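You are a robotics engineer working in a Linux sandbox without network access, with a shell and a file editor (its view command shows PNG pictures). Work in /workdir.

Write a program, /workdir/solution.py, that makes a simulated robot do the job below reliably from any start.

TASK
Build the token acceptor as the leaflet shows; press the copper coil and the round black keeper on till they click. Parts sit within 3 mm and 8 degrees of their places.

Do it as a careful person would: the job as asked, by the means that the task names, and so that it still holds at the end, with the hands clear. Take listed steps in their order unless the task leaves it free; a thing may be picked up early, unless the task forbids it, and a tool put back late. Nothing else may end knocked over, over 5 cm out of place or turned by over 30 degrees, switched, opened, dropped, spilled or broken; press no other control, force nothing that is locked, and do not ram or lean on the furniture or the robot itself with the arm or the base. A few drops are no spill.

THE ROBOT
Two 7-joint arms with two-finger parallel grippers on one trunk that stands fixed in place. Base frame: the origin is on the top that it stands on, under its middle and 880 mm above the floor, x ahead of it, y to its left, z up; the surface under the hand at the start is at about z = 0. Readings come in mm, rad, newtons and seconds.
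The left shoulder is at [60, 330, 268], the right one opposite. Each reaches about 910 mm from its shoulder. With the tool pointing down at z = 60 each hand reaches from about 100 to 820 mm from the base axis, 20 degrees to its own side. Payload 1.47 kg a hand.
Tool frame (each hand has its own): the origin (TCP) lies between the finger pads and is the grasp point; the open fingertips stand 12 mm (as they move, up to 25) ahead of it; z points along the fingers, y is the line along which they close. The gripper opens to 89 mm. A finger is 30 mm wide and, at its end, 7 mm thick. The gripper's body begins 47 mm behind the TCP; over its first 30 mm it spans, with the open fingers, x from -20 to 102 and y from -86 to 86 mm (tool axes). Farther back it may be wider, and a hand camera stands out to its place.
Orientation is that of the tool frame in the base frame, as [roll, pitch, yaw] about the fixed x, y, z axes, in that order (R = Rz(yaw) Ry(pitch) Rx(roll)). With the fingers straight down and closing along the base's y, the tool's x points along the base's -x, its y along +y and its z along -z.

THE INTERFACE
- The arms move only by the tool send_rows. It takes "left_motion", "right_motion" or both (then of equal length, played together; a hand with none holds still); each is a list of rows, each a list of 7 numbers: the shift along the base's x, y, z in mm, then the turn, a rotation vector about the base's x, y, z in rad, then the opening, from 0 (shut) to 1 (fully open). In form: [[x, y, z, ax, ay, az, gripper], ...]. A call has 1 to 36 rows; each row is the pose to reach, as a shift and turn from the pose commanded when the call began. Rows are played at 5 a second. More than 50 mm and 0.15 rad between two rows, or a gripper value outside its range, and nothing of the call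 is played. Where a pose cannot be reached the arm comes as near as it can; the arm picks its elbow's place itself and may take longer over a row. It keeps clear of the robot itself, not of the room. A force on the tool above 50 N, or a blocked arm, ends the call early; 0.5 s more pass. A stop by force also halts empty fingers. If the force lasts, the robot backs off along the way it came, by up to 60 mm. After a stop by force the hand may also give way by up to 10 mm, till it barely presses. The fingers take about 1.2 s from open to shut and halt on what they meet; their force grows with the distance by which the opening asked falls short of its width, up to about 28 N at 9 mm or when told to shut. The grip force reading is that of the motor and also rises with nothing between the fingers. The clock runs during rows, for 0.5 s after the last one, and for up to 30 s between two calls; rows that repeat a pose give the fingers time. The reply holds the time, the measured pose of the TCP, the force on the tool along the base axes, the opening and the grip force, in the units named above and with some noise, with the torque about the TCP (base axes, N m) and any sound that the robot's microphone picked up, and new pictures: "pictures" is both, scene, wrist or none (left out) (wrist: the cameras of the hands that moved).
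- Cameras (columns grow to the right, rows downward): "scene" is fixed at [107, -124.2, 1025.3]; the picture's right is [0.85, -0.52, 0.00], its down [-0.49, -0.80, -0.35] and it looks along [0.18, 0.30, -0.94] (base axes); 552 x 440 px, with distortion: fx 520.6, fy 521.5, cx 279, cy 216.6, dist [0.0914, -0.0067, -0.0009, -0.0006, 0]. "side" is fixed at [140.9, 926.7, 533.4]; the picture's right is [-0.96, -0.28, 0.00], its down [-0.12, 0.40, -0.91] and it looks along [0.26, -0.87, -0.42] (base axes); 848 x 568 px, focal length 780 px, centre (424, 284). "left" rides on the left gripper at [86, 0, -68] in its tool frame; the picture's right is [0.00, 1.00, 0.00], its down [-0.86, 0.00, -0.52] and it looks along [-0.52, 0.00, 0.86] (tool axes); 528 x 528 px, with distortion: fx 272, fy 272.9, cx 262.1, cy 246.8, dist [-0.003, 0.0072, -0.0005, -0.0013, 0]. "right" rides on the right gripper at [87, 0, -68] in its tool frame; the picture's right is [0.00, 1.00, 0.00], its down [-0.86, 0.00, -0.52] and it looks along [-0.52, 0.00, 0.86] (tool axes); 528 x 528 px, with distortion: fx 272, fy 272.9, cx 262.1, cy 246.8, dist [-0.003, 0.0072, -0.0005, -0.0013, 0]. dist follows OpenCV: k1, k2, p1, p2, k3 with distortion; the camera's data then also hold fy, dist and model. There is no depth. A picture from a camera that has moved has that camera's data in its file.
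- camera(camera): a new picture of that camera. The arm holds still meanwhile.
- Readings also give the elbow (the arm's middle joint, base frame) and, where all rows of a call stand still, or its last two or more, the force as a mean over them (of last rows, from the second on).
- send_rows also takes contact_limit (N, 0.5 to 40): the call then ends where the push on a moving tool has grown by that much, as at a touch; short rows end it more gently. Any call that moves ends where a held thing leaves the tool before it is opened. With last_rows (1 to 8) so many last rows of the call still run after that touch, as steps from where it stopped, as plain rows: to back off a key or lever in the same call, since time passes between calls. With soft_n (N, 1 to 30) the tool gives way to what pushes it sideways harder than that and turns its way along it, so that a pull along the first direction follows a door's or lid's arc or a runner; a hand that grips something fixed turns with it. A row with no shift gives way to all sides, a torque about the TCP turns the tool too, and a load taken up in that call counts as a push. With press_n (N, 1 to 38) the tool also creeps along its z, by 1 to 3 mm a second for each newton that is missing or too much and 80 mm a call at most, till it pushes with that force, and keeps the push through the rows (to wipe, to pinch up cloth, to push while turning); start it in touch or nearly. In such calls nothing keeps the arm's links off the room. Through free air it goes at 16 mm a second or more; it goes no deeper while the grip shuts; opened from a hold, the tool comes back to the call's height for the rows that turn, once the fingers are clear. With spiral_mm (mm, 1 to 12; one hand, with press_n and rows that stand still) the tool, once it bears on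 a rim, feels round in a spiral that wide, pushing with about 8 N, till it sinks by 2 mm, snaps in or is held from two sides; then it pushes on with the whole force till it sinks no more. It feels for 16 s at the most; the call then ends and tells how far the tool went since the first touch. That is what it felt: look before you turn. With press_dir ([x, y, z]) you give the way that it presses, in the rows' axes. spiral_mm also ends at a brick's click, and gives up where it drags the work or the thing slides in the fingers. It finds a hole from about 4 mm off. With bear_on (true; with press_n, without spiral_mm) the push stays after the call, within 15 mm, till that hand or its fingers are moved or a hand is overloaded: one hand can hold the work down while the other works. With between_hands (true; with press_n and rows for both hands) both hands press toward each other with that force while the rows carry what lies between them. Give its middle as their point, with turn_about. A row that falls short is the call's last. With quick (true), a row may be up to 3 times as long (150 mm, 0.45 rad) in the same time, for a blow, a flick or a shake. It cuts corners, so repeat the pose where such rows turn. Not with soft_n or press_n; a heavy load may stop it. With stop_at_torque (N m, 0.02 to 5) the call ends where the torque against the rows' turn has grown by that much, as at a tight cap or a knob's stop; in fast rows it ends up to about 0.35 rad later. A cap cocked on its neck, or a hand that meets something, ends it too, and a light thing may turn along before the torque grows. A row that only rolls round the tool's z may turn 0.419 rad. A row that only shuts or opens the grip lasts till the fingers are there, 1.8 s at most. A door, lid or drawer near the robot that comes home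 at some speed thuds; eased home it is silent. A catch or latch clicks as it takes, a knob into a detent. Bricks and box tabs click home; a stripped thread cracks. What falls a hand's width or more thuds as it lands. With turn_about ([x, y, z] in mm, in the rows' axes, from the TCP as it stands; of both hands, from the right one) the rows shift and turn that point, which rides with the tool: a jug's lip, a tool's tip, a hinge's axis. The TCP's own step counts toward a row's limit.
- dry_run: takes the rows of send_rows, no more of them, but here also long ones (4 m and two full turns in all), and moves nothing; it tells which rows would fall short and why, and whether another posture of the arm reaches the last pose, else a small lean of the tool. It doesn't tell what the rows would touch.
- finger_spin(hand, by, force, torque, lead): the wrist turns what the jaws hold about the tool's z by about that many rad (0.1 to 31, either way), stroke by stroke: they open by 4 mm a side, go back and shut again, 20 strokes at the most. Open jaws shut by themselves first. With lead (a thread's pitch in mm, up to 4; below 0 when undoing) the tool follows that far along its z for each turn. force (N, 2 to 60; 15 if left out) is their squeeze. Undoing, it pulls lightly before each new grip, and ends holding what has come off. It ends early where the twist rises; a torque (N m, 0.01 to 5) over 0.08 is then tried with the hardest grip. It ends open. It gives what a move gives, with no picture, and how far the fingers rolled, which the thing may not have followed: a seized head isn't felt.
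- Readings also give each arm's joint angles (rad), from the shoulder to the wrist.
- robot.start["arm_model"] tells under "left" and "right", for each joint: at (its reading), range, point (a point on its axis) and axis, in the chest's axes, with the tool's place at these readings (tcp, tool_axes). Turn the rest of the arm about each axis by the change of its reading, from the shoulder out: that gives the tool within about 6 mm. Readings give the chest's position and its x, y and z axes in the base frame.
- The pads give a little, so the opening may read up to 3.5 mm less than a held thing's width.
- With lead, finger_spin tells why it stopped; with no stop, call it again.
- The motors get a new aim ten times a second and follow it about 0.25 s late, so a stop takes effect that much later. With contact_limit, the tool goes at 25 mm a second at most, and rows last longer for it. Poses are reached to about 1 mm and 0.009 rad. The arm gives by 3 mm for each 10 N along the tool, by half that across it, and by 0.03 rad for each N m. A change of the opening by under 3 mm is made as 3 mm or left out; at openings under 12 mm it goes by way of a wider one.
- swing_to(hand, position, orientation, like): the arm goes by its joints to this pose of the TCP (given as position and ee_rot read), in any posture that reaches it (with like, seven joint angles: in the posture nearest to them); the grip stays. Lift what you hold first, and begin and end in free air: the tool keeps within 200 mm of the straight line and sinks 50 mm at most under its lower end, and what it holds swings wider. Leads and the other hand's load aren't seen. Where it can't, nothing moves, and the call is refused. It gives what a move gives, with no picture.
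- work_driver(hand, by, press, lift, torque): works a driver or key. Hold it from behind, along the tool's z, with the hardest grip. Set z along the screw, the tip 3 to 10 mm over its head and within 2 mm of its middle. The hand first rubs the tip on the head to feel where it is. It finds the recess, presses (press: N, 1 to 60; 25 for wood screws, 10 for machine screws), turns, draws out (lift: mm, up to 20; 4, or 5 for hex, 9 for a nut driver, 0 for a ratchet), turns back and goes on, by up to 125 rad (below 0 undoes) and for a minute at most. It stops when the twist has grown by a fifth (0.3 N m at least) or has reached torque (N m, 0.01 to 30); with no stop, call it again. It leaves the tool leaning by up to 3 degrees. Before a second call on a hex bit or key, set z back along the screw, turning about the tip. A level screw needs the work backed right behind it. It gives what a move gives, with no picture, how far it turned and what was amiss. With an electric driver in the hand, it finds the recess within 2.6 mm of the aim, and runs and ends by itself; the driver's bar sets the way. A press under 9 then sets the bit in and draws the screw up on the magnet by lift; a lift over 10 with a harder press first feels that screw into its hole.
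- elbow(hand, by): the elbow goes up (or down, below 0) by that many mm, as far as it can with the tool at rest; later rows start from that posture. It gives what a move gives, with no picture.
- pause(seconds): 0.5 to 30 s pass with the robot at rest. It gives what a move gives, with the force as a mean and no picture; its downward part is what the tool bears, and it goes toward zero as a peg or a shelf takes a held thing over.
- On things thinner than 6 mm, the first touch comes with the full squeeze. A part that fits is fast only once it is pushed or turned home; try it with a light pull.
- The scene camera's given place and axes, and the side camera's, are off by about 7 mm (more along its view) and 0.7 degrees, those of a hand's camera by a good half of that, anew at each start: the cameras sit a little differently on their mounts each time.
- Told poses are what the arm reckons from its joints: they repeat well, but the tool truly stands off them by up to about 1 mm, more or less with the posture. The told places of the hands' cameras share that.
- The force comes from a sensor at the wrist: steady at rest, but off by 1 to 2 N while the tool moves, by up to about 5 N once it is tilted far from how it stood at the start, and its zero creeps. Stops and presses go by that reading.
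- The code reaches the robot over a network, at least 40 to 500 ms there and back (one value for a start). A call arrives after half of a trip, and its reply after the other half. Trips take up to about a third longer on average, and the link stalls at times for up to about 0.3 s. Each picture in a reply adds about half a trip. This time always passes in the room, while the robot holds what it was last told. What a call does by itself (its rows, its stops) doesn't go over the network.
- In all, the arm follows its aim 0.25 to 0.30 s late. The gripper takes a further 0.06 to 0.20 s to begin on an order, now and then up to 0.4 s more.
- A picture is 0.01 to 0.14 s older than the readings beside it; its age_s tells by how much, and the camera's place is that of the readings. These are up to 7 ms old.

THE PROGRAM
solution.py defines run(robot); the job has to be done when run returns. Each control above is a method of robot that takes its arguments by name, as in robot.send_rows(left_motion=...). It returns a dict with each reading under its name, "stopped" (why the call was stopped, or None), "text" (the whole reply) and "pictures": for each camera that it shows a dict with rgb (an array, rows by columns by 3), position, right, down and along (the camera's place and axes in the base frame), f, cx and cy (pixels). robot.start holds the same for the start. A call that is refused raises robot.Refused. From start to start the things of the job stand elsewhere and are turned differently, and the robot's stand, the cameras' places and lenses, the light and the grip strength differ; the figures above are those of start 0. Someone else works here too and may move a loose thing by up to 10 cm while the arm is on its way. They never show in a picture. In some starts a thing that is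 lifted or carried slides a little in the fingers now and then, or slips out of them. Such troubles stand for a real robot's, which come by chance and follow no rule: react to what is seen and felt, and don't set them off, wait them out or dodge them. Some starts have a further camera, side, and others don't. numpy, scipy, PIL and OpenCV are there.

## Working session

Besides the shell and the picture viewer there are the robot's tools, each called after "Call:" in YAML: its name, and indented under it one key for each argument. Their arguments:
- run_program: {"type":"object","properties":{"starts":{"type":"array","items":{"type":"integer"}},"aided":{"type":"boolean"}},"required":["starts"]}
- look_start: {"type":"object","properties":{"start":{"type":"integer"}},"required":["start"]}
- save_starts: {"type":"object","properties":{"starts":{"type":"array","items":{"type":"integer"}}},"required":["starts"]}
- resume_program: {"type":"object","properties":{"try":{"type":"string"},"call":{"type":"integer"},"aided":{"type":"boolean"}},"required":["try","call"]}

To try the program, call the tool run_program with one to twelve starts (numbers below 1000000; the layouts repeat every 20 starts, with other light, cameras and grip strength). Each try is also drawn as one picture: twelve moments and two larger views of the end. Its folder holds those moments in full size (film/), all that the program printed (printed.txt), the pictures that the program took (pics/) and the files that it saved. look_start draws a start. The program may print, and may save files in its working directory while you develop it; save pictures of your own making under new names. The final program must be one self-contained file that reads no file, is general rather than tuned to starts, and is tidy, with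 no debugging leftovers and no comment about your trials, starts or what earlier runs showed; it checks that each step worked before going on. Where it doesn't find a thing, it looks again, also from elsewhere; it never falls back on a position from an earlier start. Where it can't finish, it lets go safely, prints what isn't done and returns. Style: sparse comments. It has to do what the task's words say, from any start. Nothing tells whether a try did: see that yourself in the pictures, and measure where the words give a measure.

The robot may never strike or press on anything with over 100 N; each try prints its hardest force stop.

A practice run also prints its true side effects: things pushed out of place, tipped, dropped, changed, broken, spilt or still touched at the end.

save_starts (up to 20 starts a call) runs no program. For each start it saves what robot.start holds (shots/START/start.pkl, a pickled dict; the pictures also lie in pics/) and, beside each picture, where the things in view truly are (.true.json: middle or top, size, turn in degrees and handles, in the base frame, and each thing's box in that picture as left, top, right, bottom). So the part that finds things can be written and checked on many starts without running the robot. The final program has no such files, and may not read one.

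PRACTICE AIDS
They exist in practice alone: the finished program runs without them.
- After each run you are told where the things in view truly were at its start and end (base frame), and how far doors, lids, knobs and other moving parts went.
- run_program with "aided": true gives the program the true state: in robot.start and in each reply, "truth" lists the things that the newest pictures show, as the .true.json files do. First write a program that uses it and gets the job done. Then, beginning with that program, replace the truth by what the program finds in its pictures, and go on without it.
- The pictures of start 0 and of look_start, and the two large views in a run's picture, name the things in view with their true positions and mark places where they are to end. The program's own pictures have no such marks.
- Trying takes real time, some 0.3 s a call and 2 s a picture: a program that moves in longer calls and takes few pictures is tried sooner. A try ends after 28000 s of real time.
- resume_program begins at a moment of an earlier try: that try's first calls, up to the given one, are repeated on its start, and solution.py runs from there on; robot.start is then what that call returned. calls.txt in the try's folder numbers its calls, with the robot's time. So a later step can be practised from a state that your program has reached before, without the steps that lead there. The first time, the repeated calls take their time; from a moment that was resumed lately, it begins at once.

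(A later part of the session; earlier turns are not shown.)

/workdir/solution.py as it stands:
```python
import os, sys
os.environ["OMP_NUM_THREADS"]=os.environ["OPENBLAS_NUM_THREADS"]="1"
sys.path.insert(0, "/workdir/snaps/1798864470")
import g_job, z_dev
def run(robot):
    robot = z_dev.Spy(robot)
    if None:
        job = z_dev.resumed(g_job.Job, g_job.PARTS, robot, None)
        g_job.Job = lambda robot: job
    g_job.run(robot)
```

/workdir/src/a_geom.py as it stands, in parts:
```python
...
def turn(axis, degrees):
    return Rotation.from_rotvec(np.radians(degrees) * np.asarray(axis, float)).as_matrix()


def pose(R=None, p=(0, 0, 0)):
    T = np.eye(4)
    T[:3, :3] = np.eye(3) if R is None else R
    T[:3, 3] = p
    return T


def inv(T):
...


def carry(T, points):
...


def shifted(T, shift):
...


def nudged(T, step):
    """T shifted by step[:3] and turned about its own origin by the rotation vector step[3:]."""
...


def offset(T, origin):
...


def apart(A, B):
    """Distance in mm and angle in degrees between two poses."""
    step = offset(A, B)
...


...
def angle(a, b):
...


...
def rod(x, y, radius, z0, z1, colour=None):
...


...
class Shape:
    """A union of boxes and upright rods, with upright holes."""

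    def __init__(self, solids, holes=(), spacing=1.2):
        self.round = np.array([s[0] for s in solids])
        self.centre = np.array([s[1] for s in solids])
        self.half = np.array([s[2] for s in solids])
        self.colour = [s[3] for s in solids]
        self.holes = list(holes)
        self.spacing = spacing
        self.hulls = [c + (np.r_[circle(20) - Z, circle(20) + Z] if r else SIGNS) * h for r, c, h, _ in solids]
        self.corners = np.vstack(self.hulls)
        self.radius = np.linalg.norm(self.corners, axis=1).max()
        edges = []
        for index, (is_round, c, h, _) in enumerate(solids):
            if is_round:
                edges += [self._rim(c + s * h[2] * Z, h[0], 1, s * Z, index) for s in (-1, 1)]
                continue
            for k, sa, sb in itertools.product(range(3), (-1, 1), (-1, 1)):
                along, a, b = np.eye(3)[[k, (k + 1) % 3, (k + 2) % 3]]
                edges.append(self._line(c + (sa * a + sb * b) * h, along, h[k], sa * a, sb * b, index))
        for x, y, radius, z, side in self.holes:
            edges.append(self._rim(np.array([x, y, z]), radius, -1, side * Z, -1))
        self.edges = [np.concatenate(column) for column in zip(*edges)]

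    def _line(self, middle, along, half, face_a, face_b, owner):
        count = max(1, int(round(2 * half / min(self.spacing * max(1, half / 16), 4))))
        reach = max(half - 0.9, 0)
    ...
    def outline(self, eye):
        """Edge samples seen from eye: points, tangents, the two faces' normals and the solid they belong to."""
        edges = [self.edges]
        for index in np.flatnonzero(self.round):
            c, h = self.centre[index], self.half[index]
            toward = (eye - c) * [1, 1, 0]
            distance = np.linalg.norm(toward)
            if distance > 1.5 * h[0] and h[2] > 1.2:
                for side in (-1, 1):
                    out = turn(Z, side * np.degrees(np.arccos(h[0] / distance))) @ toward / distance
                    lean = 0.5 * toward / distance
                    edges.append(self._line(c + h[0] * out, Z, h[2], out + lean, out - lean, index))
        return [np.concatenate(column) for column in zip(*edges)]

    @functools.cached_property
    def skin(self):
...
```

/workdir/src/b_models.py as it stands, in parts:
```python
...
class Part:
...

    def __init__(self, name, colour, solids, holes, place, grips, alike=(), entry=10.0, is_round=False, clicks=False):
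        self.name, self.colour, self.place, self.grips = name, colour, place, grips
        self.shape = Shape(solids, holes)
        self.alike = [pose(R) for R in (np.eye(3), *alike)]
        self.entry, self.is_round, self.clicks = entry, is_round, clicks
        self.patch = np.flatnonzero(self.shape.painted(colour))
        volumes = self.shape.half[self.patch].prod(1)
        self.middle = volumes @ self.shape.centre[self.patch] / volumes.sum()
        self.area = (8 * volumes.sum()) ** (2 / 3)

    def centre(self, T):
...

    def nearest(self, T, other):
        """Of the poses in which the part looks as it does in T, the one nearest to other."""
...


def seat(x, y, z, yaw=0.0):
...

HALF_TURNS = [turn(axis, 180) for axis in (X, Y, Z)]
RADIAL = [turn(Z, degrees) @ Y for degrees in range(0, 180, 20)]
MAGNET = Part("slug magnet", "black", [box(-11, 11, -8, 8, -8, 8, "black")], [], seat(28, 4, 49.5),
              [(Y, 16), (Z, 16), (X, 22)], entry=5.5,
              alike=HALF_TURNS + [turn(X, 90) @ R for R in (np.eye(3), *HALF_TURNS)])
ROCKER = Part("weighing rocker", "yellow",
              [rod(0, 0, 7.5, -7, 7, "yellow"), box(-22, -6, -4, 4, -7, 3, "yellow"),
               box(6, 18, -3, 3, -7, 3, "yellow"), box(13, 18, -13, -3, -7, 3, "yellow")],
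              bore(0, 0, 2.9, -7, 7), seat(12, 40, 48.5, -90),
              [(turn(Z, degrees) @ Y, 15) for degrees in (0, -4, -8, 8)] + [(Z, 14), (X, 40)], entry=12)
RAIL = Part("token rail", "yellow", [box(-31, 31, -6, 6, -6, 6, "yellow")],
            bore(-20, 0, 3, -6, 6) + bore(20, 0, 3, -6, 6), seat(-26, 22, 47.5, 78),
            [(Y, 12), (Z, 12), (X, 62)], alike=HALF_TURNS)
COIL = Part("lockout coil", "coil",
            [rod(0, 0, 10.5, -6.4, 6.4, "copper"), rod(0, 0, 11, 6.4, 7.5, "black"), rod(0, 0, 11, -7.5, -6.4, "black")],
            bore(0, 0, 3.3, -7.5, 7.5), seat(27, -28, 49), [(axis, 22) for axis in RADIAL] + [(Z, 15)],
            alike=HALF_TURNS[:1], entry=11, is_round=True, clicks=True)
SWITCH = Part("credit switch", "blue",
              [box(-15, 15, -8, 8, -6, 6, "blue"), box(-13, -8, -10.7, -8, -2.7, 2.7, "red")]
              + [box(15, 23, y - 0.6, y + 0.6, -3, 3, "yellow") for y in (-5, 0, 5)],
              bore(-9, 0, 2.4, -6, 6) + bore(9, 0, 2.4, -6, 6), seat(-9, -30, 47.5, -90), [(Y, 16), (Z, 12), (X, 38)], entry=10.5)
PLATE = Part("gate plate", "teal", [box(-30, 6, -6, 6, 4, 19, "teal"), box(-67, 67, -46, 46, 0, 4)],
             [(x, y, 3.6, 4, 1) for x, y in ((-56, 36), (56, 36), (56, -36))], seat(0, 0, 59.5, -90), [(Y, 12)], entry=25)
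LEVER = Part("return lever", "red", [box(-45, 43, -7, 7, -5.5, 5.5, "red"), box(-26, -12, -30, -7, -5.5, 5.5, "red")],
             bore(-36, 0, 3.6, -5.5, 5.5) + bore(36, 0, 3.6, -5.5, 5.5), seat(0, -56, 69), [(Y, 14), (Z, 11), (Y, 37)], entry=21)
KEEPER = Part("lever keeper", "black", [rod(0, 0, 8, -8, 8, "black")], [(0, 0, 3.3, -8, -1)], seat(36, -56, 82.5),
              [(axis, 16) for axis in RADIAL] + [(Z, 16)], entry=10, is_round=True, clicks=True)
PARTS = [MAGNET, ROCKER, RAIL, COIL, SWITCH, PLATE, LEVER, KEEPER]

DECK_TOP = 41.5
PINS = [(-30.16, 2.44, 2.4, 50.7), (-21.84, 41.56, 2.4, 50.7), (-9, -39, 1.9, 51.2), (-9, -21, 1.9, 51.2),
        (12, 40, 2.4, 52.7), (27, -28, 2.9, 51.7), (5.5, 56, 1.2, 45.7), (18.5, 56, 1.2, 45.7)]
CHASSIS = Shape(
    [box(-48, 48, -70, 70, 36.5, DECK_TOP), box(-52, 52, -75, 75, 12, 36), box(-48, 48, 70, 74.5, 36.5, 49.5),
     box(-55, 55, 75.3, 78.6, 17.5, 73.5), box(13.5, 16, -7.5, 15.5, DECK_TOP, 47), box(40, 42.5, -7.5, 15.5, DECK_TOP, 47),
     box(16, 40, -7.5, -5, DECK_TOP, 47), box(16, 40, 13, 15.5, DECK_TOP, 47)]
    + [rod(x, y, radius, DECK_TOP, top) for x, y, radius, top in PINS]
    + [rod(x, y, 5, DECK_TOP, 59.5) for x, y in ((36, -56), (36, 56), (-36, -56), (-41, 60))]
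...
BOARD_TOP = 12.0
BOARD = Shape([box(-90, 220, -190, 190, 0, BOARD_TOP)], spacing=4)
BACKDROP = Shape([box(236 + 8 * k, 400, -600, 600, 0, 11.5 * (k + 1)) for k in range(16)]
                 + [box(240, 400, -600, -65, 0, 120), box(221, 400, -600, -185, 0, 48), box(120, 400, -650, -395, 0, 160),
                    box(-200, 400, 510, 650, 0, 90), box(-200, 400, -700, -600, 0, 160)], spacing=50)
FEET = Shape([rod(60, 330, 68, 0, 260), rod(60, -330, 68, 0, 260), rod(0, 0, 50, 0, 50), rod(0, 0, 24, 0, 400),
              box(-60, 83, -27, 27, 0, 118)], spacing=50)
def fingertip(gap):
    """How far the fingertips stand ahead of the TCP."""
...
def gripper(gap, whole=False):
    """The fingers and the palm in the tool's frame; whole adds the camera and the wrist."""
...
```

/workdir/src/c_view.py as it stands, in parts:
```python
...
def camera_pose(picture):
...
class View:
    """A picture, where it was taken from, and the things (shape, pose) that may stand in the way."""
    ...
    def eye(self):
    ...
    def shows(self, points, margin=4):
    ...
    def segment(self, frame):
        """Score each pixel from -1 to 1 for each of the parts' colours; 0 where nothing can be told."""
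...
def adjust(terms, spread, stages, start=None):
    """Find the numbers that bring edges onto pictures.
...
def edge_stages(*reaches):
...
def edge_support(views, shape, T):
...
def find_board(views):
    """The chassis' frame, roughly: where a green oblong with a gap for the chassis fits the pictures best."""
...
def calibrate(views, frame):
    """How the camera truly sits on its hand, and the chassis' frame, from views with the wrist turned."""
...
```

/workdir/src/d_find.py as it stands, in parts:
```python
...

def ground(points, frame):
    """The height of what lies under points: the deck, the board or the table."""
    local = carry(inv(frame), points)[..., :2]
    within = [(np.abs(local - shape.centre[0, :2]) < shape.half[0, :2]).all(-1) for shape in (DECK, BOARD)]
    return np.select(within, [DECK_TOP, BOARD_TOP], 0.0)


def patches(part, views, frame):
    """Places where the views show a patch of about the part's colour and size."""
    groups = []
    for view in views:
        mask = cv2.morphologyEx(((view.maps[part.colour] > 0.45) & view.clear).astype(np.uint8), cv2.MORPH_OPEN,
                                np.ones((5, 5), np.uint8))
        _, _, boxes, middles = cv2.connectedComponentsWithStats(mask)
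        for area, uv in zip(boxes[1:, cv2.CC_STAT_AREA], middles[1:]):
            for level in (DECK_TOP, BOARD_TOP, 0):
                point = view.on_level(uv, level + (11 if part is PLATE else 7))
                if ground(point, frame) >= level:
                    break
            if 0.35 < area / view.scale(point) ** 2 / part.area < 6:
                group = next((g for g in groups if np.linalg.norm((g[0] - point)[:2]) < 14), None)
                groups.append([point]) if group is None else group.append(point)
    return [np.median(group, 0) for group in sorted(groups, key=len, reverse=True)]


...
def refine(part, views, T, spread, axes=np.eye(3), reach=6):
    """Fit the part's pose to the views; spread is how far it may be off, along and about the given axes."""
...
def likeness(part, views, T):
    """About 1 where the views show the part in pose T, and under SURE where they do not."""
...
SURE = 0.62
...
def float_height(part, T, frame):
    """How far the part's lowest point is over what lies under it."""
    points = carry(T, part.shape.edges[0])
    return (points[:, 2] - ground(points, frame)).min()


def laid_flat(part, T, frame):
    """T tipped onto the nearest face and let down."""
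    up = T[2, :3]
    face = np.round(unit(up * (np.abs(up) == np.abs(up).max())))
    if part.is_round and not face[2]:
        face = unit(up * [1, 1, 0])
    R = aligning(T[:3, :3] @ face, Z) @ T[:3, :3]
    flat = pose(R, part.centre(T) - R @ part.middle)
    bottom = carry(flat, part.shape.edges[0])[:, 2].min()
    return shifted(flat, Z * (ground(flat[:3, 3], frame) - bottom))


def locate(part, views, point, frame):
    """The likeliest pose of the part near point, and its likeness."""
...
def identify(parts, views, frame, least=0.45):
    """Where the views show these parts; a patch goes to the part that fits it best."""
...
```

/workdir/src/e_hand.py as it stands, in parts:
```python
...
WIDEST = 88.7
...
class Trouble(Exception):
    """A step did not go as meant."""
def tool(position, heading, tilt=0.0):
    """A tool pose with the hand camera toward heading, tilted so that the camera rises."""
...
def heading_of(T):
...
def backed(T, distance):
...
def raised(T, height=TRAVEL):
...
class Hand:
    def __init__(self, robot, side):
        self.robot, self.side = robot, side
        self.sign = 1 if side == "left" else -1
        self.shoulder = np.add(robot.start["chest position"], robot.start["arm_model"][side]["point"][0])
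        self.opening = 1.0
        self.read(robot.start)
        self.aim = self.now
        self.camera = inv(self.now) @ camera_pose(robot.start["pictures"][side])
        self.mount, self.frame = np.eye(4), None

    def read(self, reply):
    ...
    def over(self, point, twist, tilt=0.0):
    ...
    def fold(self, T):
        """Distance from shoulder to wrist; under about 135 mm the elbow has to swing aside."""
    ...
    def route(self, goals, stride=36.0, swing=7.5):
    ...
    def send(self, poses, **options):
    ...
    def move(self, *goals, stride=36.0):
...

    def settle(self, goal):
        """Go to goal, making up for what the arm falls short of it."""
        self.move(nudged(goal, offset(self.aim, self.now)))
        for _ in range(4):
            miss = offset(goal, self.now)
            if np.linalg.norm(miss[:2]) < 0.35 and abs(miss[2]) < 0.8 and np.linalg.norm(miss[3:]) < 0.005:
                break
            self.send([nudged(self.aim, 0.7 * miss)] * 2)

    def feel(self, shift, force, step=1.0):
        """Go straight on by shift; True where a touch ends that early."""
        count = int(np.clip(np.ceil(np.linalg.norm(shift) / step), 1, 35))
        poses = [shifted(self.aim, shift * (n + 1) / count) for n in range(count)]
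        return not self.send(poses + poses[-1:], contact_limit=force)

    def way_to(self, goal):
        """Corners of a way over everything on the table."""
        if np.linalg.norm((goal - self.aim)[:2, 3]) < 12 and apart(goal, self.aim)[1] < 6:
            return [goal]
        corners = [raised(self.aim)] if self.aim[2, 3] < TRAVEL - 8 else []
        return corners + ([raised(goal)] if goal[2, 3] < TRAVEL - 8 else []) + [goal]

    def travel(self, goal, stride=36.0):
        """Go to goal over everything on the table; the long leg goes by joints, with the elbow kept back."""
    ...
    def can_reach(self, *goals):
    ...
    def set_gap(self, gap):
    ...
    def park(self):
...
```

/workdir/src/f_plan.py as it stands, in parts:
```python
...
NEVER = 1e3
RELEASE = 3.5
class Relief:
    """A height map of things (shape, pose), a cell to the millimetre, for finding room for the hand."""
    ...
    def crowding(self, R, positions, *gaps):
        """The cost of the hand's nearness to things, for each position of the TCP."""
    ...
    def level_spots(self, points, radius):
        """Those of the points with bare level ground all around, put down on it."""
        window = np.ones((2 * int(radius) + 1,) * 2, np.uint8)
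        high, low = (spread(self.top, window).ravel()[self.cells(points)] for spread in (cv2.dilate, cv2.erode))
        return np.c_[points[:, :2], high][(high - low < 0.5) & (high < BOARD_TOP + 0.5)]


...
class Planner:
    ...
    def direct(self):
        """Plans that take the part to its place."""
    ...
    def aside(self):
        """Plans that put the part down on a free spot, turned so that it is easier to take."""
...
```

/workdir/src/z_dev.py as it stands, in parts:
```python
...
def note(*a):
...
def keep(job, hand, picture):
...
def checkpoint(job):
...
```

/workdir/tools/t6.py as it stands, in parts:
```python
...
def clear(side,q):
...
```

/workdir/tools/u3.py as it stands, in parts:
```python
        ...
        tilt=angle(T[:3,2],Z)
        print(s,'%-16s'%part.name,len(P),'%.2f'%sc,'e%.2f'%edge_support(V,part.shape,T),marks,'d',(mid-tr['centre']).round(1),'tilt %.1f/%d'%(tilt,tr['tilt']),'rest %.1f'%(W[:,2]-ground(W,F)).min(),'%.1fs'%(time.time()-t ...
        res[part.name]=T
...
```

```bash
cd /workdir && export OMP_NUM_THREADS=1 OPENBLAS_NUM_THREADS=1 && python - <<'E'
def sub(p,*pairs):
    s=open(p).read()
    for a,b in pairs:
        assert s.count(a)>=1,(p,a); s=s.replace(a,b)
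    open(p,'w').write(s)
sub('src/a_geom.py',
 ('"""A union of boxes and upright rods, with upright holes."""','"""A union of boxes and upright rods, with upright holes; the smooth ones among the solids show no edges."""'),
 ('holes=(), spacing=1.2):','holes=(), spacing=1.2, smooth=()):'),
 ('        self.spacing = spacing\n','        self.spacing, self.smooth = spacing, smooth\n'),
 ('''        return [np.concatenate(column) for column in zip(*edges)]

    @functools''','''        edges = [np.concatenate(column) for column in zip(*edges)]
        return [column[~np.isin(edges[4], self.smooth)] for column in edges]

    @functools'''))
sub('src/b_models.py',
 ('alike=(), entry=10.0, is_round=False, clicks=False):','alike=(), entry=10.0, is_round=False, smooth=()):'),
 ('Shape(solids, holes)','Shape(solids, holes, smooth=smooth)'),
 ('self.entry, self.is_round, self.clicks = entry, is_round, clicks','self.entry, self.is_round = entry, is_round'),
 ('entry=11, is_round=True, clicks=True','entry=11.5, is_round=True'),
 ('[rod(0, 0, 8, -8, 8, "black")], [(0, 0, 3.3, -8, -1)], seat(36, -56, 82.5),\n              [(axis, 16) for axis in RADIAL] + [(Z, 16)], entry=10, is_round=True, clicks=True)',
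  '[rod(0, 0, 7.9, -7.2, 6.4, "black"), rod(0, 0, 5, -8, 8, "black")], [(0, 0, 3.3, -8, -1)],\n              seat(36, -56, 82.5), [(axis, 16) for axis in RADIAL] + [(Z, 16)], entry=10.5, is_round=True, smooth=[1])'),
 ('PARTS = [MAGNET, ROCKER, RAIL, COIL, SWITCH, PLATE, LEVER, KEEPER]\n','PARTS = [MAGNET, ROCKER, RAIL, COIL, SWITCH, PLATE, LEVER, KEEPER]\nPRESSED, INSIDE, ON_TOP = [COIL, KEEPER], PARTS[:5], PARTS[6:]\n'),
 ('DECK_TOP = 41.5\n','DECK_TOP, PLATE_TOP = 41.5, 63.5\n'),
 ('alike=HALF_TURNS)\n','alike=HALF_TURNS, entry=11.5)\n'),
 ('(X, 38)], entry=10.5)','(X, 38)], entry=12)'),('(X, 40)], entry=12)','(X, 40)], entry=12.5)'),
 ('[(Y, 12)], entry=25)','[(Y, 12)], entry=25.5)'),('(Y, 37)], entry=21)','(Y, 37)], entry=21.5)'))
sub('src/d_find.py',
 ('''def ground(points, frame):
    """The height of what lies under points: the deck, the board or the table."""''','''def levels(part):
    """The heights that a part may lie at: on the acceptor, on the board or on the table."""
    return PLATE_TOP if part in ON_TOP else DECK_TOP, BOARD_TOP, 0.0


def ground(part, points, frame):'''),
 ('np.select(within, [DECK_TOP, BOARD_TOP], 0.0)','np.select(within, levels(part)[:2], 0.0)'),
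 ('for level in (DECK_TOP, BOARD_TOP, 0):','for level in levels(part):'),
 ('ground(point, frame)','ground(part, point, frame)'),('ground(points, frame)).min','ground(part, points, frame)).min'),('ground(flat[:3, 3], frame)','ground(part, flat[:3, 3], frame)'))
sub('tools/u3.py',('ground(W,F)','ground(part,W,F)'))
s=open('src/e_hand.py').read()
i=s.index('    def settle('); j=s.index('    def way_to(')
s=s[:i]+'''    def settle(self, goal):
        """Go to goal, making up for what the arm falls short of it."""
        self.move(nudged(goal, 0.5 * offset(self.aim, self.now)))
        for _ in range(2):
            miss = offset(goal, self.now)
            if np.linalg.norm(miss[:2]) < 0.45 and np.linalg.norm(miss[3:]) < 0.009:
                break
            self.send([nudged(self.aim, 0.7 * miss)] * 2)

    def feel(self, *goals, force, stride):
        """Go on through goals; True where a touch ends that early."""
        poses = self.route(goals, stride) + [goals[-1]]
        return not all(self.send(poses[first:first + 36], contact_limit=force) for first in range(0, len(poses), 36))

    def push(self, poses, force, **options):
        """Bear down with a force through the poses."""
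        self.send(poses, press_n=force, press_dir=[0, 0, -1], **options)
        self.aim = self.now

'''+s[j:]
open('src/e_hand.py','w').write(s)
E
cat > src/g_job.py <<'E'
from f_plan import *
from z_dev import note, keep, checkpoint, TWEAK  # DEV


# ---------------------------------------------------------------- the job

CARRY = 135.0


def sighted_frame(view, frame):
    """The chassis' frame as this view shows it; the arm stands a little off its reckoning, differently in each posture."""
    back = inv(view.T)
    return nudged(frame, adjust([(view, CHASSIS, lambda x: back @ nudged(frame, x))],
                                (1, 1, 0.3, 0.002, 0.002, 0.005), edge_stages(4, 3, 2, 2)))


def pose_in_hand(part, view, at, held):
    """The part's pose in the tool as the view shows it; held is how it was taken."""
    def fitted(start, spread):
        T = refine(part, [view], at @ start, spread, at[:3, :3], 0)
        return edge_support([view], part.shape, T), inv(at) @ T

    found = [fitted(held, (0.15, 0.4, 1.0, 0.01, 0.02, 0.02))]
    note("in hand", found[0][0], offset(found[0][1], held))  # DEV
    if found[0][0] < 0.66:
        pivot = pose(p=part.centre(held) * [0, 1, 1])
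        for slide, degrees in itertools.product((0, 2.5, 5, 8), (0, -7, 7, -15, 15, -25, 25)):
            start = shifted(pivot @ pose(turn(Y, degrees)) @ inv(pivot) @ held, -slide * at[2, :3])
            score, T = fitted(start, (0.7, 0.4, 1.5, 0.01, 0.08, 0.02))
            found.append((score - 0.1, T))
        note("slid?", max(f[0] for f in found[1:]) + 0.1, offset(max(found[1:], key=lambda f: f[0])[1], held))  # DEV
    return max(found, key=lambda pair: pair[0])[1]


class Job:
    def __init__(self, robot):
        self.robot = robot
        self.hands = [Hand(robot, "left"), Hand(robot, "right")]
        self.frame = None
        self.loose, self.seated, self.clicked = {}, [], set()

    def use(self, hand):
        for other in self.hands:
            if other is not hand and not other.parked:
                other.park()
        return hand

    def nearer_first(self, point):
        return self.hands if point[1] > 0 else self.hands[::-1]

    def relief(self, hand, but):
        frame = hand.frame
        return Relief([(BOARD, frame), (CHASSIS, frame), (BACKDROP, frame), (FEET, np.eye(4))]
                      + [(part.shape, frame @ part.place) for part in self.seated if part is not but]
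                      + [(part.shape, T) for part, T in self.loose.items() if part is not but])

    # ---- looking

    def look(self, hand, goal=None):
        if goal is not None:
            self.use(hand).travel(goal)
        picture = self.robot.camera(camera=hand.side)["pictures"][hand.side]
        hand.now = camera_pose(picture) @ inv(hand.camera)
        keep(self, hand, picture)  # DEV
        return View(picture, hand.mount, [(gripper(round(max(hand.gap, 0))), hand.now)])

    def furnished(self, hand, view, but=None):
        """The view, told of what stands in it; the gate plate is clear and dims what is under it."""
        shown = [part for part in self.seated if part in (ON_TOP if PLATE in self.seated else INSIDE) and part is not but]
        view.blockers += [(CHASSIS, hand.frame)] + [(part.shape, hand.frame @ part.place) for part in shown]
        return view

    def scan(self, hand, goal=None):
        return self.furnished(hand, self.look(hand, goal)).segment(hand.frame)

    def stations(self, hand, shift=(0, 0), twist=0):
        return [tool(carry(hand.frame, [x + shift[0], (140 + shift[1]) * hand.sign, z]), twist * hand.sign)
                for x, z in ((120, 165), (-27, 200))]

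    def survey(self):
        """Find the chassis, how each camera sits on its hand, and the parts."""
        frame, views = find_board([View(self.robot.start["pictures"]["scene"])]), []
        for hand in self.hands:
            hand.move(pose(hand.aim[:3, :3], [min(hand.aim[0, 3], 285), hand.aim[1, 3], 205]))
            hand.park()
        for hand in self.hands:
            for twists in ((80, 0, -80), (55, -25, -100), (100, 25, -55)):
                hand.frame = frame
                seen = [self.look(hand, goal) for goal in self.stations(hand)]
                seen += [self.look(hand, hand.over(frame[:3, 3] + 143 * Z, twist * hand.sign)) for twist in twists]
                mount, frame = calibrate(seen[1:], find_board(seen))
                for view in seen:
                    view.T = view.told @ mount
                note("calib", hand.side, frame[:3, 3], edge_support(seen[2:], CHASSIS, frame))  # DEV
                if edge_support(seen[2:], CHASSIS, frame) > 0.45:
                    break
            else:
                raise Trouble("the chassis was not found")
            hand.mount, hand.frame = mount, frame
            views += [self.furnished(hand, view).segment(frame) for view in seen]
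        self.frame = frame
        self.loose = identify(PARTS, views, frame)
        note("survey", [part.name for part in PARTS if part not in self.loose])  # DEV

    def search(self, part):
        """Look over the table again, from other places each time, till the part shows."""
        last = self.loose.pop(part, self.frame)[:3, 3]
        for shift, twist in (((0, 0), 0), ((-20, 70), 50), ((0, -60), -50)):
            views = []
            for hand in self.nearer_first(last):
                goals = self.stations(hand, shift, twist) + [hand.over(hand.frame[:3, 3] + 160 * Z, twist + 30)]
                views += [self.scan(hand, goal) for goal in goals]
                self.loose.update(identify([other for other in PARTS if other not in self.seated], views, self.frame))
                note("search", part.name, hand.side, part in self.loose and self.loose[part][:3, 3])  # DEV
                if part in self.loose:
                    return
        raise Trouble(f"the {part.name} was not found")

    def inspect(self, part):
        """Measure how the part lies, from close by; False if it is not where it was."""
        point = part.centre(self.loose[part])
        hand, views = self.nearer_first(point)[0], []
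        for twists in ((45, -45), (-100,), (0,), (100,)):
            for twist in twists:
                goals = [backed(hand.over(point, twist, tilt), 125 if part is PLATE else 108) for tilt in (0, -12, -24, -32)]
                views.insert(0, self.scan(hand, next((T for T in goals if hand.fold(T) > 145), goals[-1])))
            spots = [spot for spot in patches(part, views[:2], hand.frame) if np.linalg.norm((spot - point)[:2]) < 25]
            if not spots:
                note("inspect", part.name, "gone")  # DEV
                return False
            score, T = locate(part, views[:2], min(spots, key=lambda spot: np.linalg.norm(spot - point)), hand.frame)
            note("inspect", part.name, score, T if T is None else (T[:3, 3], T[2, :3]))  # DEV
            if score > SURE - 0.03 * (len(views) - 2):
                self.loose[part] = T
                return True
        return False

    def is_seated(self, hand, part):
        """Whether the part is in its place, seen from where the hand is and, in doubt, from two more sides."""
        seated, views = hand.frame @ part.place, []
        for twist in (None, 60, -60):
            goal = None if twist is None else backed(hand.over(part.centre(seated), twist), 90)
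            view = self.furnished(hand, self.look(hand, goal), part)
            view.T = hand.frame @ inv(sighted_frame(view, hand.frame)) @ view.T
            views.append(view.segment(hand.frame))
            T = refine(part, views, seated, (2, 2, 0.05 if twist is None else 3, 0.05, 0.05, 0.1), reach=4)
            distance, degrees = apart(part.nearest(T, seated), seated)
            note("seated", part.name, likeness(part, views, T), offset(T, seated))  # DEV
            if likeness(part, views, T) > 0.55 and distance < (1.5 if twist is None else 2.2) and degrees < 5.5:
                return True
        return False

    # ---- taking a part

    def choose(self, part, failures, detours):
        T = self.loose[part]
        near, far = self.nearer_first(T[:3, 3])
        planner = Planner(part, T, near.frame, self.relief(near, part), {near: 0, far: 4})
        plans = planner.direct()
        if len(plans) <= failures or plans[failures].cost > 14:
            plans = sorted(plans + planner.aside(), key=lambda plan: plan.cost + (0 if plan.final else 8 + 6 * detours))
        for plan in (plans[failures:] + plans[:failures])[:12]:
            hand = self.use(plan.hand)
            if hand.can_reach(raised(backed(plan.pick, 55)), plan.pick, raised(plan.pick), raised(plan.release), plan.release):
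                note("plan", part.name, plan.final, plan.cost, hand.side, plan.width, plan.gap, hand.twist(plan.pick), angle(plan.pick[:3, 2], -Z), hand.twist(plan.release), angle(plan.release[:3, 2], -Z), part.centre(plan.held))  # DEV
                return plan
            note("unreachable", plan.cost, plan.hand.side)  # DEV
        raise Trouble(f"no way was found to take the {part.name}")

    def take(self, part, plan):
        """Grip the part and return its pose in the tool."""
        hand = plan.hand
        hand.opening = plan.gap / WIDEST
        hand.travel(backed(plan.pick, 50))
        if abs(hand.gap - plan.gap) > 2:
            hand.set_gap(plan.gap)
        view = self.scan(hand)
        T = refine(part, [view], self.loose[part], (1.5, 1.5, 0.1, 0.005, 0.005, 0.03), reach=4)
        note("pregrasp", likeness(part, [view], T), offset(T, self.loose[part]))  # DEV
        if likeness(part, [view], T) < 0.4:
            raise Trouble(f"the {part.name} is not where it was")
        self.loose[part] = T
        plan.pick = T @ inv(plan.held)
        if hand.feel(backed(plan.pick, 28), plan.pick, force=6, stride=4) and apart(hand.now, plan.pick)[0] > 2.5:
            raise Trouble(f"a finger met something at the {part.name}")
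        held = inv(hand.now) @ T
        held[1, 3] = plan.held[1, 3]
        note("at pick", offset(hand.now, plan.pick), hand.reply["stopped"])  # DEV
        hand.set_gap(0)
        note("grip", hand.gap, plan.width)  # DEV
        if not -3.8 < hand.gap - plan.width < 1.5:
            hand.set_gap(plan.gap)
            raise Trouble(f"the {part.name} is not in the fingers as meant")
        return held

    def bring(self, part, plan, *goals):
        hand = plan.hand
        hand.move(*goals)
        if hand.gap < plan.width - 3.8:
            raise Trouble(f"the {part.name} has slipped out")

    # ---- putting it down

    def put_down(self, part, plan, release, held):
        hand = plan.hand
        self.bring(part, plan, raised(hand.aim, CARRY), raised(release, CARRY), shifted(release, 14 * Z))
        hand.feel(release, force=5, stride=2)
        note("put down", offset(hand.now, release), hand.reply["stopped"])  # DEV
        self.loose[part] = laid_flat(part, hand.now @ held, hand.frame)
        hand.set_gap(plan.gap if release is plan.pick else plan.width + 14)
        hand.move(raised(hand.aim, CARRY))

    def line_up(self, part, plan, goal, held):
        """Hold the part just over its place; return the chassis' frame and the part's pose in the tool."""
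        hand, frame, seen = plan.hand, plan.hand.frame, held
        for height in (part.entry + 12, part.entry + 6, part.entry + 6):
            self.bring(part, plan, frame @ shifted(goal, height * Z) @ inv(seen))
            view, before = self.furnished(hand, self.look(hand)), seen
            seen = pose_in_hand(part, view, hand.now, held)
            view.blockers += [(part.shape, hand.now @ seen)] * (part is not PLATE)
            frame = sighted_frame(view, hand.frame)
            note("frame", offset(frame, hand.frame))  # DEV
            if apart(seen, before)[0] < 1.5 and apart(seen, before)[1] < 2.5:
                break
            release = frame @ goal @ inv(seen)
            if (angle(release[:3, 2], -Z) > 32
                    or self.relief(hand, part).crowding(release[:3, :3], release[None, :3, 3] + Z, plan.width)[0] >= NEVER):
                raise Trouble(f"the {part.name} has slid too far in the fingers")
            held = seen
        return frame, seen

    def put_in(self, part, plan, held):
        hand = plan.hand
        goal = part.nearest(part.place, inv(hand.frame) @ plan.release @ plan.held)
        self.bring(part, plan, shifted(hand.aim, 12 * Z), raised(hand.aim, CARRY), raised(plan.release, CARRY))

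        def to_go():
            return (inv(frame) @ hand.now @ held)[2, 3] - goal[2, 3]

        for attempt in range(3):
            frame, held = self.line_up(part, plan, goal, held)
            frame = nudged(frame, TWEAK.get((part.name, attempt), np.zeros(6)))  # DEV
            hand.settle(frame @ shifted(goal, (part.entry + 1.5) * Z) @ inv(held))
            note("over", offset(inv(frame) @ hand.now @ held, goal))  # DEV
            hand.feel(shifted(hand.aim, -(to_go() + 1.5) * Z), force=4, stride=1.2)
            note("down", offset(inv(frame) @ hand.now @ held, goal), bool(hand.reply["stopped"]))  # DEV
            if to_go() > max(part.entry - 3.5, 2.5):
                hand.push([hand.aim] * 2, 8, spiral_mm=3)
                note("spiral", offset(inv(frame) @ hand.now @ held, goal), hand.reply["stopped"])  # DEV
            if 2.5 < to_go() < part.entry - 3.5 and part not in PRESSED:
                pivot = frame @ (part.place if part in INSIDE else KEEPER.place)
                hand.push([pivot @ pose(turn(Z, degrees)) @ inv(pivot) @ hand.aim
                           for degrees in np.interp(range(19), [0, 2, 6, 11, 16, 18], [0, 1.2, -1.2, 2.5, -2.5, 0])], 4)
                note("wiggle", offset(inv(frame) @ hand.now @ held, goal), hand.reply["stopped"])  # DEV
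            if to_go() < max(part.entry - 3.5, 2.5):
                break
        else:
            raise Trouble(f"the {part.name} does not go into its place")
        self.loose[part] = frame @ goal
        hand.set_gap(plan.width + RELEASE)
        hand.move(shifted(hand.aim, 45 * Z))

    def press(self, hand, part):
        """Push the part home with shut fingertips."""
        top = carry(hand.frame @ part.place, part.shape.corners[:, 2].max() * Z)
        hand.opening = 0.0
        goal = tool(top + fingertip(0) * Z, heading_of(hand.aim))
        hand.move(shifted(goal, 30 * Z), shifted(goal, 14 * Z))
        hand.feel(shifted(goal, -3 * Z), force=4, stride=2)
        note("touch", offset(hand.now, goal))  # DEV
        for force in (20, 38):
            hand.push([hand.aim] * 6, force)
            note("press", force, offset(hand.now, goal), hand.reply[hand.side + "_ft_force"], hand.reply["text"][-200:], list(hand.reply))  # DEV
            if "click" in hand.reply["text"]:
                self.clicked.add(part)
                break
        hand.move(shifted(hand.aim, 45 * Z))

    def fit(self, part):
        failures = detours = 0
        for _ in range(10):
            plan = held = None
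            try:
                if part not in self.loose or not self.inspect(part):
                    self.search(part)
                    continue
                plan = self.choose(part, failures, detours)
                held = self.take(part, plan)
                if not plan.final:
                    self.put_down(part, plan, plan.release, held)
                    detours += 1
                    continue
                self.put_in(part, plan, held)
                if self.is_seated(plan.hand, part):
                    if part in PRESSED:
                        self.press(plan.hand, part)
                    del self.loose[part]
                    self.seated.append(part)
                    return
                failures += 1
            except Trouble as trouble:
                note("TROUBLE", trouble)  # DEV
                self.recover(part, plan, held)
        raise Trouble(f"the {part.name} could not be fitted")

    def recover(self, part, plan, held):
        """Put back what is still held, and lift the hands clear."""
        if held is not None and plan.hand.opening == 0 and plan.hand.gap > 4:
            self.put_down(part, plan, plan.pick, held)
        for hand in self.hands:
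            if not hand.parked and hand.aim[2, 3] < CARRY - 5:
                hand.move(backed(hand.aim, 20), raised(backed(hand.aim, 20), CARRY))

    def work(self):
        if self.frame is None:
            self.survey()
        for part in PARTS:
            checkpoint(self)  # DEV
            if part not in self.seated:
                self.fit(part)
        for hand in self.hands:
            hand.park()


def run(robot):
    job = Job(robot)
    try:
        job.work()
    except Trouble as trouble:
        print("Not done:", trouble)
E
echo 'TWEAK = {}' >> src/z_dev.py
(python tools/u3.py all 0 1 2 3 4 5 6 7 8 9 > out/f1.txt & python tools/u3.py all 10 11 12 13 14 15 16 17 18 19 > out/f2.txt; wait); cat tools/sum3.py | head -20; grep -h keeper out/f1.txt out/f2.txt | cut -c1-120
```

```text
import re,numpy as np
np.set_printoptions(precision=2,suppress=True,linewidth=170)
R={}
for l in open('out/l0.txt').readlines()+open('out/l1.txt').readlines():
    m=re.match(r'(\d+) (\S+ \S+) +(\d+) (\S+) e(\S+) \[(.*?)\] d \[(.*?)\] tilt (\S+)/(\d+) rest (\S+)',l)
    if not m: print(l); continue
    d=np.array(m[7].split(),float); t,tt=float(m[8]),float(m[9]); dt=abs(t-tt)
    if m[2] in('slug magnet','token rail','lockout coil'): dt=min(dt,abs(180-t-tt))
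    if m[2]=='slug magnet': dt=min(dt,abs(dt-90))
    R.setdefault(m[2],[]).append([float(m[4]),*d,dt,float(m[10])])
    if abs(d).max()>1.8 or dt>4.5 or float(m[4])<0.72: print(l,end='')
for n,v in R.items():
    v=np.array(v); print(n,'min',v[:,0].min(),'mean',v.mean(0),'sd',v.std(0))
0 lever keeper     6 0.83 e0.85 [0.71 0.   0.  ] d [ 0.4 -0.6  0.5] tilt 0.0/0 rest 0.5 0.4s
1 lever keeper     3 0.88 e0.95 [0.67 0.   0.  ] d [ 0.1 -0.1 -0.1] tilt 0.0/0 rest -0.1 0.5s
2 lever keeper     6 0.85 e0.89 [0.69 0.   0.  ] d [0.6 0.6 0.3] tilt 0.0/0 rest 0.3 0.4s
3 lever keeper     5 0.83 e0.87 [0.68 0.   0.  ] d [0.  0.6 0.2] tilt 0.0/0 rest 0.2 0.5s
4 lever keeper     3 0.87 e0.84 [0.82 0.   0.  ] d [0.  0.1 0.2] tilt 0.0/0 rest 0.2 0.3s
5 lever keeper     4 0.84 e0.83 [0.75 0.   0.  ] d [-0.5  0.2  0.1] tilt 0.0/0 rest 0.1 0.3s
6 lever keeper     3 0.88 e0.85 [0.81 0.   0.  ] d [-0.4 -0.   0.3] tilt 0.0/0 rest 0.3 0.3s
7 lever keeper     4 0.86 e0.84 [0.79 0.   0.  ] d [ 0.5 -0.   0.5] tilt 0.0/0 rest 0.5 0.3s
8 lever keeper     4 0.87 e0.93 [0.69 0.   0.  ] d [-0.6 -0.1  0.5] tilt 0.0/0 rest 0.5 0.4s
9 lever keeper     5 0.83 e0.84 [0.72 0.   0.  ] d [ 0.  -0.2  0.1] tilt 0.0/0 rest 0.1 0.3s
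10 lever keeper     4 0.84 e0.84 [0.75 0.   0.  ] d [-0.5 -0.3  0.2] tilt 0.0/0 rest 0.2 0.3s
11 lever keeper     4 0.85 e0.91 [0.69 0.   0.  ] d [ 0.6  0.8 -0.4] tilt 0.0/0 rest -0.4 0.5s
12 lever keeper     4 0.86 e0.92 [0.68 0.   0.  ] d [0.3 0.2 0.1] tilt 0.0/0 rest 0.1 0.4s
13 lever keeper     7 0.86 e0.90 [0.7 0.  0. ] d [-0.2  0.1 -0.1] tilt 0.0/0 rest -0.1 0.4s
14 lever keeper     2 0.92 e0.88 [0.7 0.  1. ] d [-0.1 -0.1  0.4] tilt 180.0/180 rest 0.4 0.3s
15 lever keeper     4 0.86 e0.93 [0.68 0.   0.  ] d [0.5 0.6 0.2] tilt 0.0/0 rest 0.2 0.5s
16 lever keeper     7 0.85 e0.90 [0.69 0.   0.  ] d [-0.3  0.3  0.2] tilt 0.0/0 rest 0.2 0.5s
17 lever keeper     6 0.67 e0.69 [0.57 0.   0.  ] d [-0.2 -0.3  0.1] tilt 0.0/0 rest 0.1 0.4s
18 lever keeper     5 0.81 e0.84 [0.67 0.   0.  ] d [-0.1  0.  -0.1] tilt 0.0/0 rest -0.1 0.4s
19 lever keeper     4 0.83 e0.83 [0.74 0.   0.  ] d [-0.3 -0.3  0.1] tilt 0.0/0 rest 0.1 0.3s
```

```bash
cd /workdir && export OMP_NUM_THREADS=1 && cp out/f1.txt out/l0.txt && cp out/f2.txt out/l1.txt && python tools/sum3.py | cut -c1-150; python tools/dev.py
```

```text
3 slug magnet      2 0.71 e0.65 [0.71 0.   0.  ] d [-0.3  1.1 -0.1] tilt 0.0/0 rest -0.1 0.4s
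12 credit switch    1 0.93 e0.81 [ 0.85 -0.33  1.  ] d [-0.2 -2.5  0.5] tilt 180.0/0 rest 0.5 1.4s
17 lever keeper     6 0.67 e0.69 [0.57 0.   0.  ] d [-0.2 -0.3  0.1] tilt 0.0/0 rest 0.1 0.4s
18 slug magnet      1 0.70 e0.66 [0.68 0.   0.  ] d [-0.3 -0.4 -0.2] tilt 0.0/0 rest -0.2 0.3s
slug magnet min 0.7 mean [ 0.78 -0.12 -0.08  0.02  0.01  0.01] sd [0.04 0.37 0.53 0.25 0.04 0.25]
weighing rocker min 0.78 mean [ 0.95  0.04 -0.07  0.04  0.25 -0.01] sd [0.07 0.54 0.5  0.22 0.5  0.26]
token rail min 0.81 mean [ 0.96 -0.05 -0.08 -0.02  0.2   0.01] sd [0.05 0.47 0.51 0.33 0.26 0.35]
lockout coil min 0.77 mean [ 0.92 -0.01  0.15 -0.57  0.   -0.16] sd [0.04 0.43 0.46 0.33 0.   0.23]
credit switch min 0.88 mean [ 0.98 -0.24 -0.08  0.33  9.15  0.28] sd [ 0.04  0.51  0.61  0.32 39.2   0.33]
gate plate min 0.74 mean [ 0.79 -0.05  0.09 -0.06  0.11  0.3 ] sd [0.03 0.51 0.33 0.23 0.05 0.25]
return lever min 0.86 mean [ 0.92 -0.13  0.06 -0.43  0.08 -0.01] sd [0.02 0.52 0.59 0.19 0.06 0.23]
lever keeper min 0.67 mean [ 0.84 -0.01  0.07  0.17  0.    0.17] sd [0.05 0.37 0.35 0.22 0.   0.22]
```

Call:
run_program:
  starts: [13,6]
  aided: true

```text
start 13: the program ran to its end; ended at 951 s after 383 calls; force stops 0; side effects: none; picture: runs/013_start13/film.png
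truly, at the start (base frame, mm): token rail middle [225.0, 123.0, 14.0], turned -140.0 degrees; slug magnet middle [227.0, -292.0, 11.0], turned 151.0 degrees; weighing rocker middle [263.0, 36.0, 19.0], turned 153.0 degrees; credit switch middle [339.0, -292.0, 9.0], turned 166.0 degrees; gate plate middle [412.0, -170.0, 22.0], turned -94.0 degrees; return lever middle [424.0, -40.0, 18.0], turned -164.0 degrees; lockout coil middle [342.0, -66.0, 20.0], turned 81.0 degrees; lever keeper middle [295.0, -234.0, 20.0], turned -15.0 degrees; sponge middle [459.0, -194.0, 556.0]; order card middle [445.0, -60.0, 541.0], turned -180.0 degrees; bag of socks middle [550.0, 113.0, 549.0]; clothes peg middle [534.0, -35.0, 549.0], turned -88.0 degrees; clothes peg jaw middle [551.0, -30.0, 549.0], turned to -0.0 degrees (shut 0.0, open 16.0); token acceptor chassis middle [255.0, -78.0, 49.0], turned -90.0 degrees; token acceptor work board middle [320.0, -80.0, 6.0], turned -90.0 degrees; token acceptor leaflet middle [594.0, 88.0, 133.0], turned -89.0 degrees
truly, at the end (base frame, mm): token rail middle [227.0, -60.0, 47.0], turned -106.0 degrees; slug magnet middle [280.0, -80.0, 49.0], turned -33.0 degrees; weighing rocker middle [263.0, -42.0, 48.0], turned -92.0 degrees; credit switch middle [339.0, -292.0, 9.0], turned 166.0 degrees; gate plate middle [412.0, -170.0, 22.0], turned -94.0 degrees; return lever middle [424.0, -39.0, 18.0], turned -164.0 degrees; lockout coil middle [288.0, -105.0, 51.0], turned 116.0 degrees; lever keeper middle [295.0, -234.0, 20.0], turned -15.0 degrees; token acceptor chassis middle [251.0, -81.0, 49.0], turned -94.0 degrees; token acceptor work board middle [320.0, -80.0, 6.0], turned -90.0 degrees; weighing tray middle [230.0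, 620.0, 6.0], turned -90.0 degrees; counter zero key middle [492.0, -288.0, 33.0], slid to -0.0 (shut 0.0, open 3.0); token counter switch middle [485.0, -323.0, 29.0], turned to -0.0 degrees (shut 0.0, open 40.0); sealer time dial middle [526.0, 430.0, 27.0], turned to 0.0 degrees (shut 0.0, open 180.0); token counter weighing pan middle [570.0, -270.0, 85.0], slid to 0.0 (shut -2.0, open 24.0); sealer arm middle [580.0, 619.0, 148.0], turned to -0.0 degrees (shut 0.0, open 20.0)
truly, parts that move: clothes peg jaw turns from 0 (shut) to 16 (open) degrees: -0 at the start, -0 to -0 on the way, -0 at the end; token counter weighing pan slides from -2 (shut) to 24 (open) mm: 0 at the start, 0 to 0 on the way, 0 at the end; sealer time dial turns from 0 (shut) to 180 (open) degrees: 0 at the start, 0 to 0 on the way, 0 at the end; sealer arm turns from 0 (shut) to 20 (open) degrees: -0 at the start, -0 to -0 on the way, -0 at the end; counter zero key slides from 0 (shut) to 3 (open) mm: -0 at the start, -0 to -0 on the way, -0 at the end; token counter switch turns from 0 (shut) to 40 (open) degrees: -0 at the start, -0 to -0 on the way, -0 at the end; ticket printer switch turns from 0 (shut) to 40 (open) degrees: 40 at the start, 40 to 40 on the way, 40 at the end; print key slides from 0 (shut) to 3 (open) mm: -0 at the start, -0 to -0 on the way, -0 at the end
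Not done: the lockout coil could not be fitted

start 6: the program ran to its end; ended at 672 s after 295 calls; force stops 0; side effects: none; picture: runs/013_start6/film.png
truly, at the start (base frame, mm): token rail middle [147.0, 69.0, 13.0], turned -133.0 degrees; slug magnet middle [146.0, -154.0, 11.0], turned 80.0 degrees; weighing rocker middle [260.0, 189.0, 19.0], turned 11.0 degrees; credit switch middle [344.0, -182.0, 12.0], turned -89.0 degrees; gate plate middle [412.0, -70.0, 22.0], turned -94.0 degrees; return lever middle [436.0, 165.0, 18.0], turned 159.0 degrees; lockout coil middle [342.0, 234.0, 8.0], turned -157.0 degrees; lever keeper middle [266.0, -192.0, 8.0], turned -113.0 degrees; order card middle [445.0, 40.0, 541.0], turned -180.0 degrees; token acceptor chassis middle [255.0, 22.0, 49.0], turned -90.0 degrees; token acceptor leaflet middle [591.0, 178.0, 133.0], turned -89.0 degrees; token acceptor work board middle [320.0, 20.0, 6.0], turned -90.0 degrees; peg tray middle [600.0, 65.0, 555.0], turned -90.0 degrees; bag of socks middle [550.0, 213.0, 549.0]; token counter weighing pan middle [570.0, -170.0, 85.0], slid to 0.0 (shut -2.0, open 24.0); counter zero key middle [492.0, -188.0, 33.0], slid to -0.0 (shut 0.0, open 3.0)
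truly, at the end (base frame, mm): token rail middle [229.0, 41.0, 47.0], turned 78.0 degrees; slug magnet middle [283.0, 24.0, 49.0], turned -90.0 degrees; weighing rocker middle [264.0, 62.0, 48.0], turned -89.0 degrees; credit switch middle [344.0, -182.0, 12.0], turned -90.0 degrees; gate plate middle [412.0, -70.0, 22.0], turned -94.0 degrees; return lever middle [436.0, 165.0, 18.0], turned 159.0 degrees; lockout coil middle [282.0, -8.0, 49.0], turned -165.0 degrees; lever keeper middle [266.0, -192.0, 8.0], turned -113.0 degrees; token acceptor chassis middle [255.0, 22.0, 49.0], turned -90.0 degrees; token acceptor work board middle [320.0, 20.0, 6.0], turned -90.0 degrees; sealer time dial middle [526.0, 530.0, 27.0], turned to 0.0 degrees (shut 0.0, open 180.0); weighing tray middle [230.0, 720.0, 6.0], turned -90.0 degrees; counter zero key middle [492.0, -188.0, 33.0], slid to -0.0 (shut 0.0, open 3.0); token counter switch middle [485.0, -223.0, 29.0], turned to -0.0 degrees (shut 0.0, open 40.0); token acceptor leaflet middle [591.0, 178.0, 133.0], turned -89.0 degrees; token counter weighing pan middle [570.0, -170.0, 85.0], slid to 0.0 (shut -2.0, open 24.0)
truly, parts that move: token counter weighing pan slides from -2 (shut) to 24 (open) mm: 0 at the start, 0 to 0 on the way, 0 at the end; counter zero key slides from 0 (shut) to 3 (open) mm: -0 at the start, -0 to -0 on the way, -0 at the end; sealer time dial turns from 0 (shut) to 180 (open) degrees: 0 at the start, 0 to 0 on the way, 0 at the end; sealer arm turns from 0 (shut) to 20 (open) degrees: -0 at the start, -0 to -0 on the way, -0 at the end; token counter switch turns from 0 (shut) to 40 (open) degrees: -0 at the start, -0 to -0 on the way, -0 at the end; ticket printer switch turns from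 0 (shut) to 40 (open) degrees: 40 at the start, 40 to 40 on the way, 40 at the end; print key slides from 0 (shut) to 3 (open) mm: -0 at the start, -0 to -0 on the way, -0 at the end; ticket printer lid turns from 0 (shut) to 100 (open) degrees: -0 at the start, -0 to -0 on the way, -0 at the end
Not done: the lockout coil could not be fitted
```

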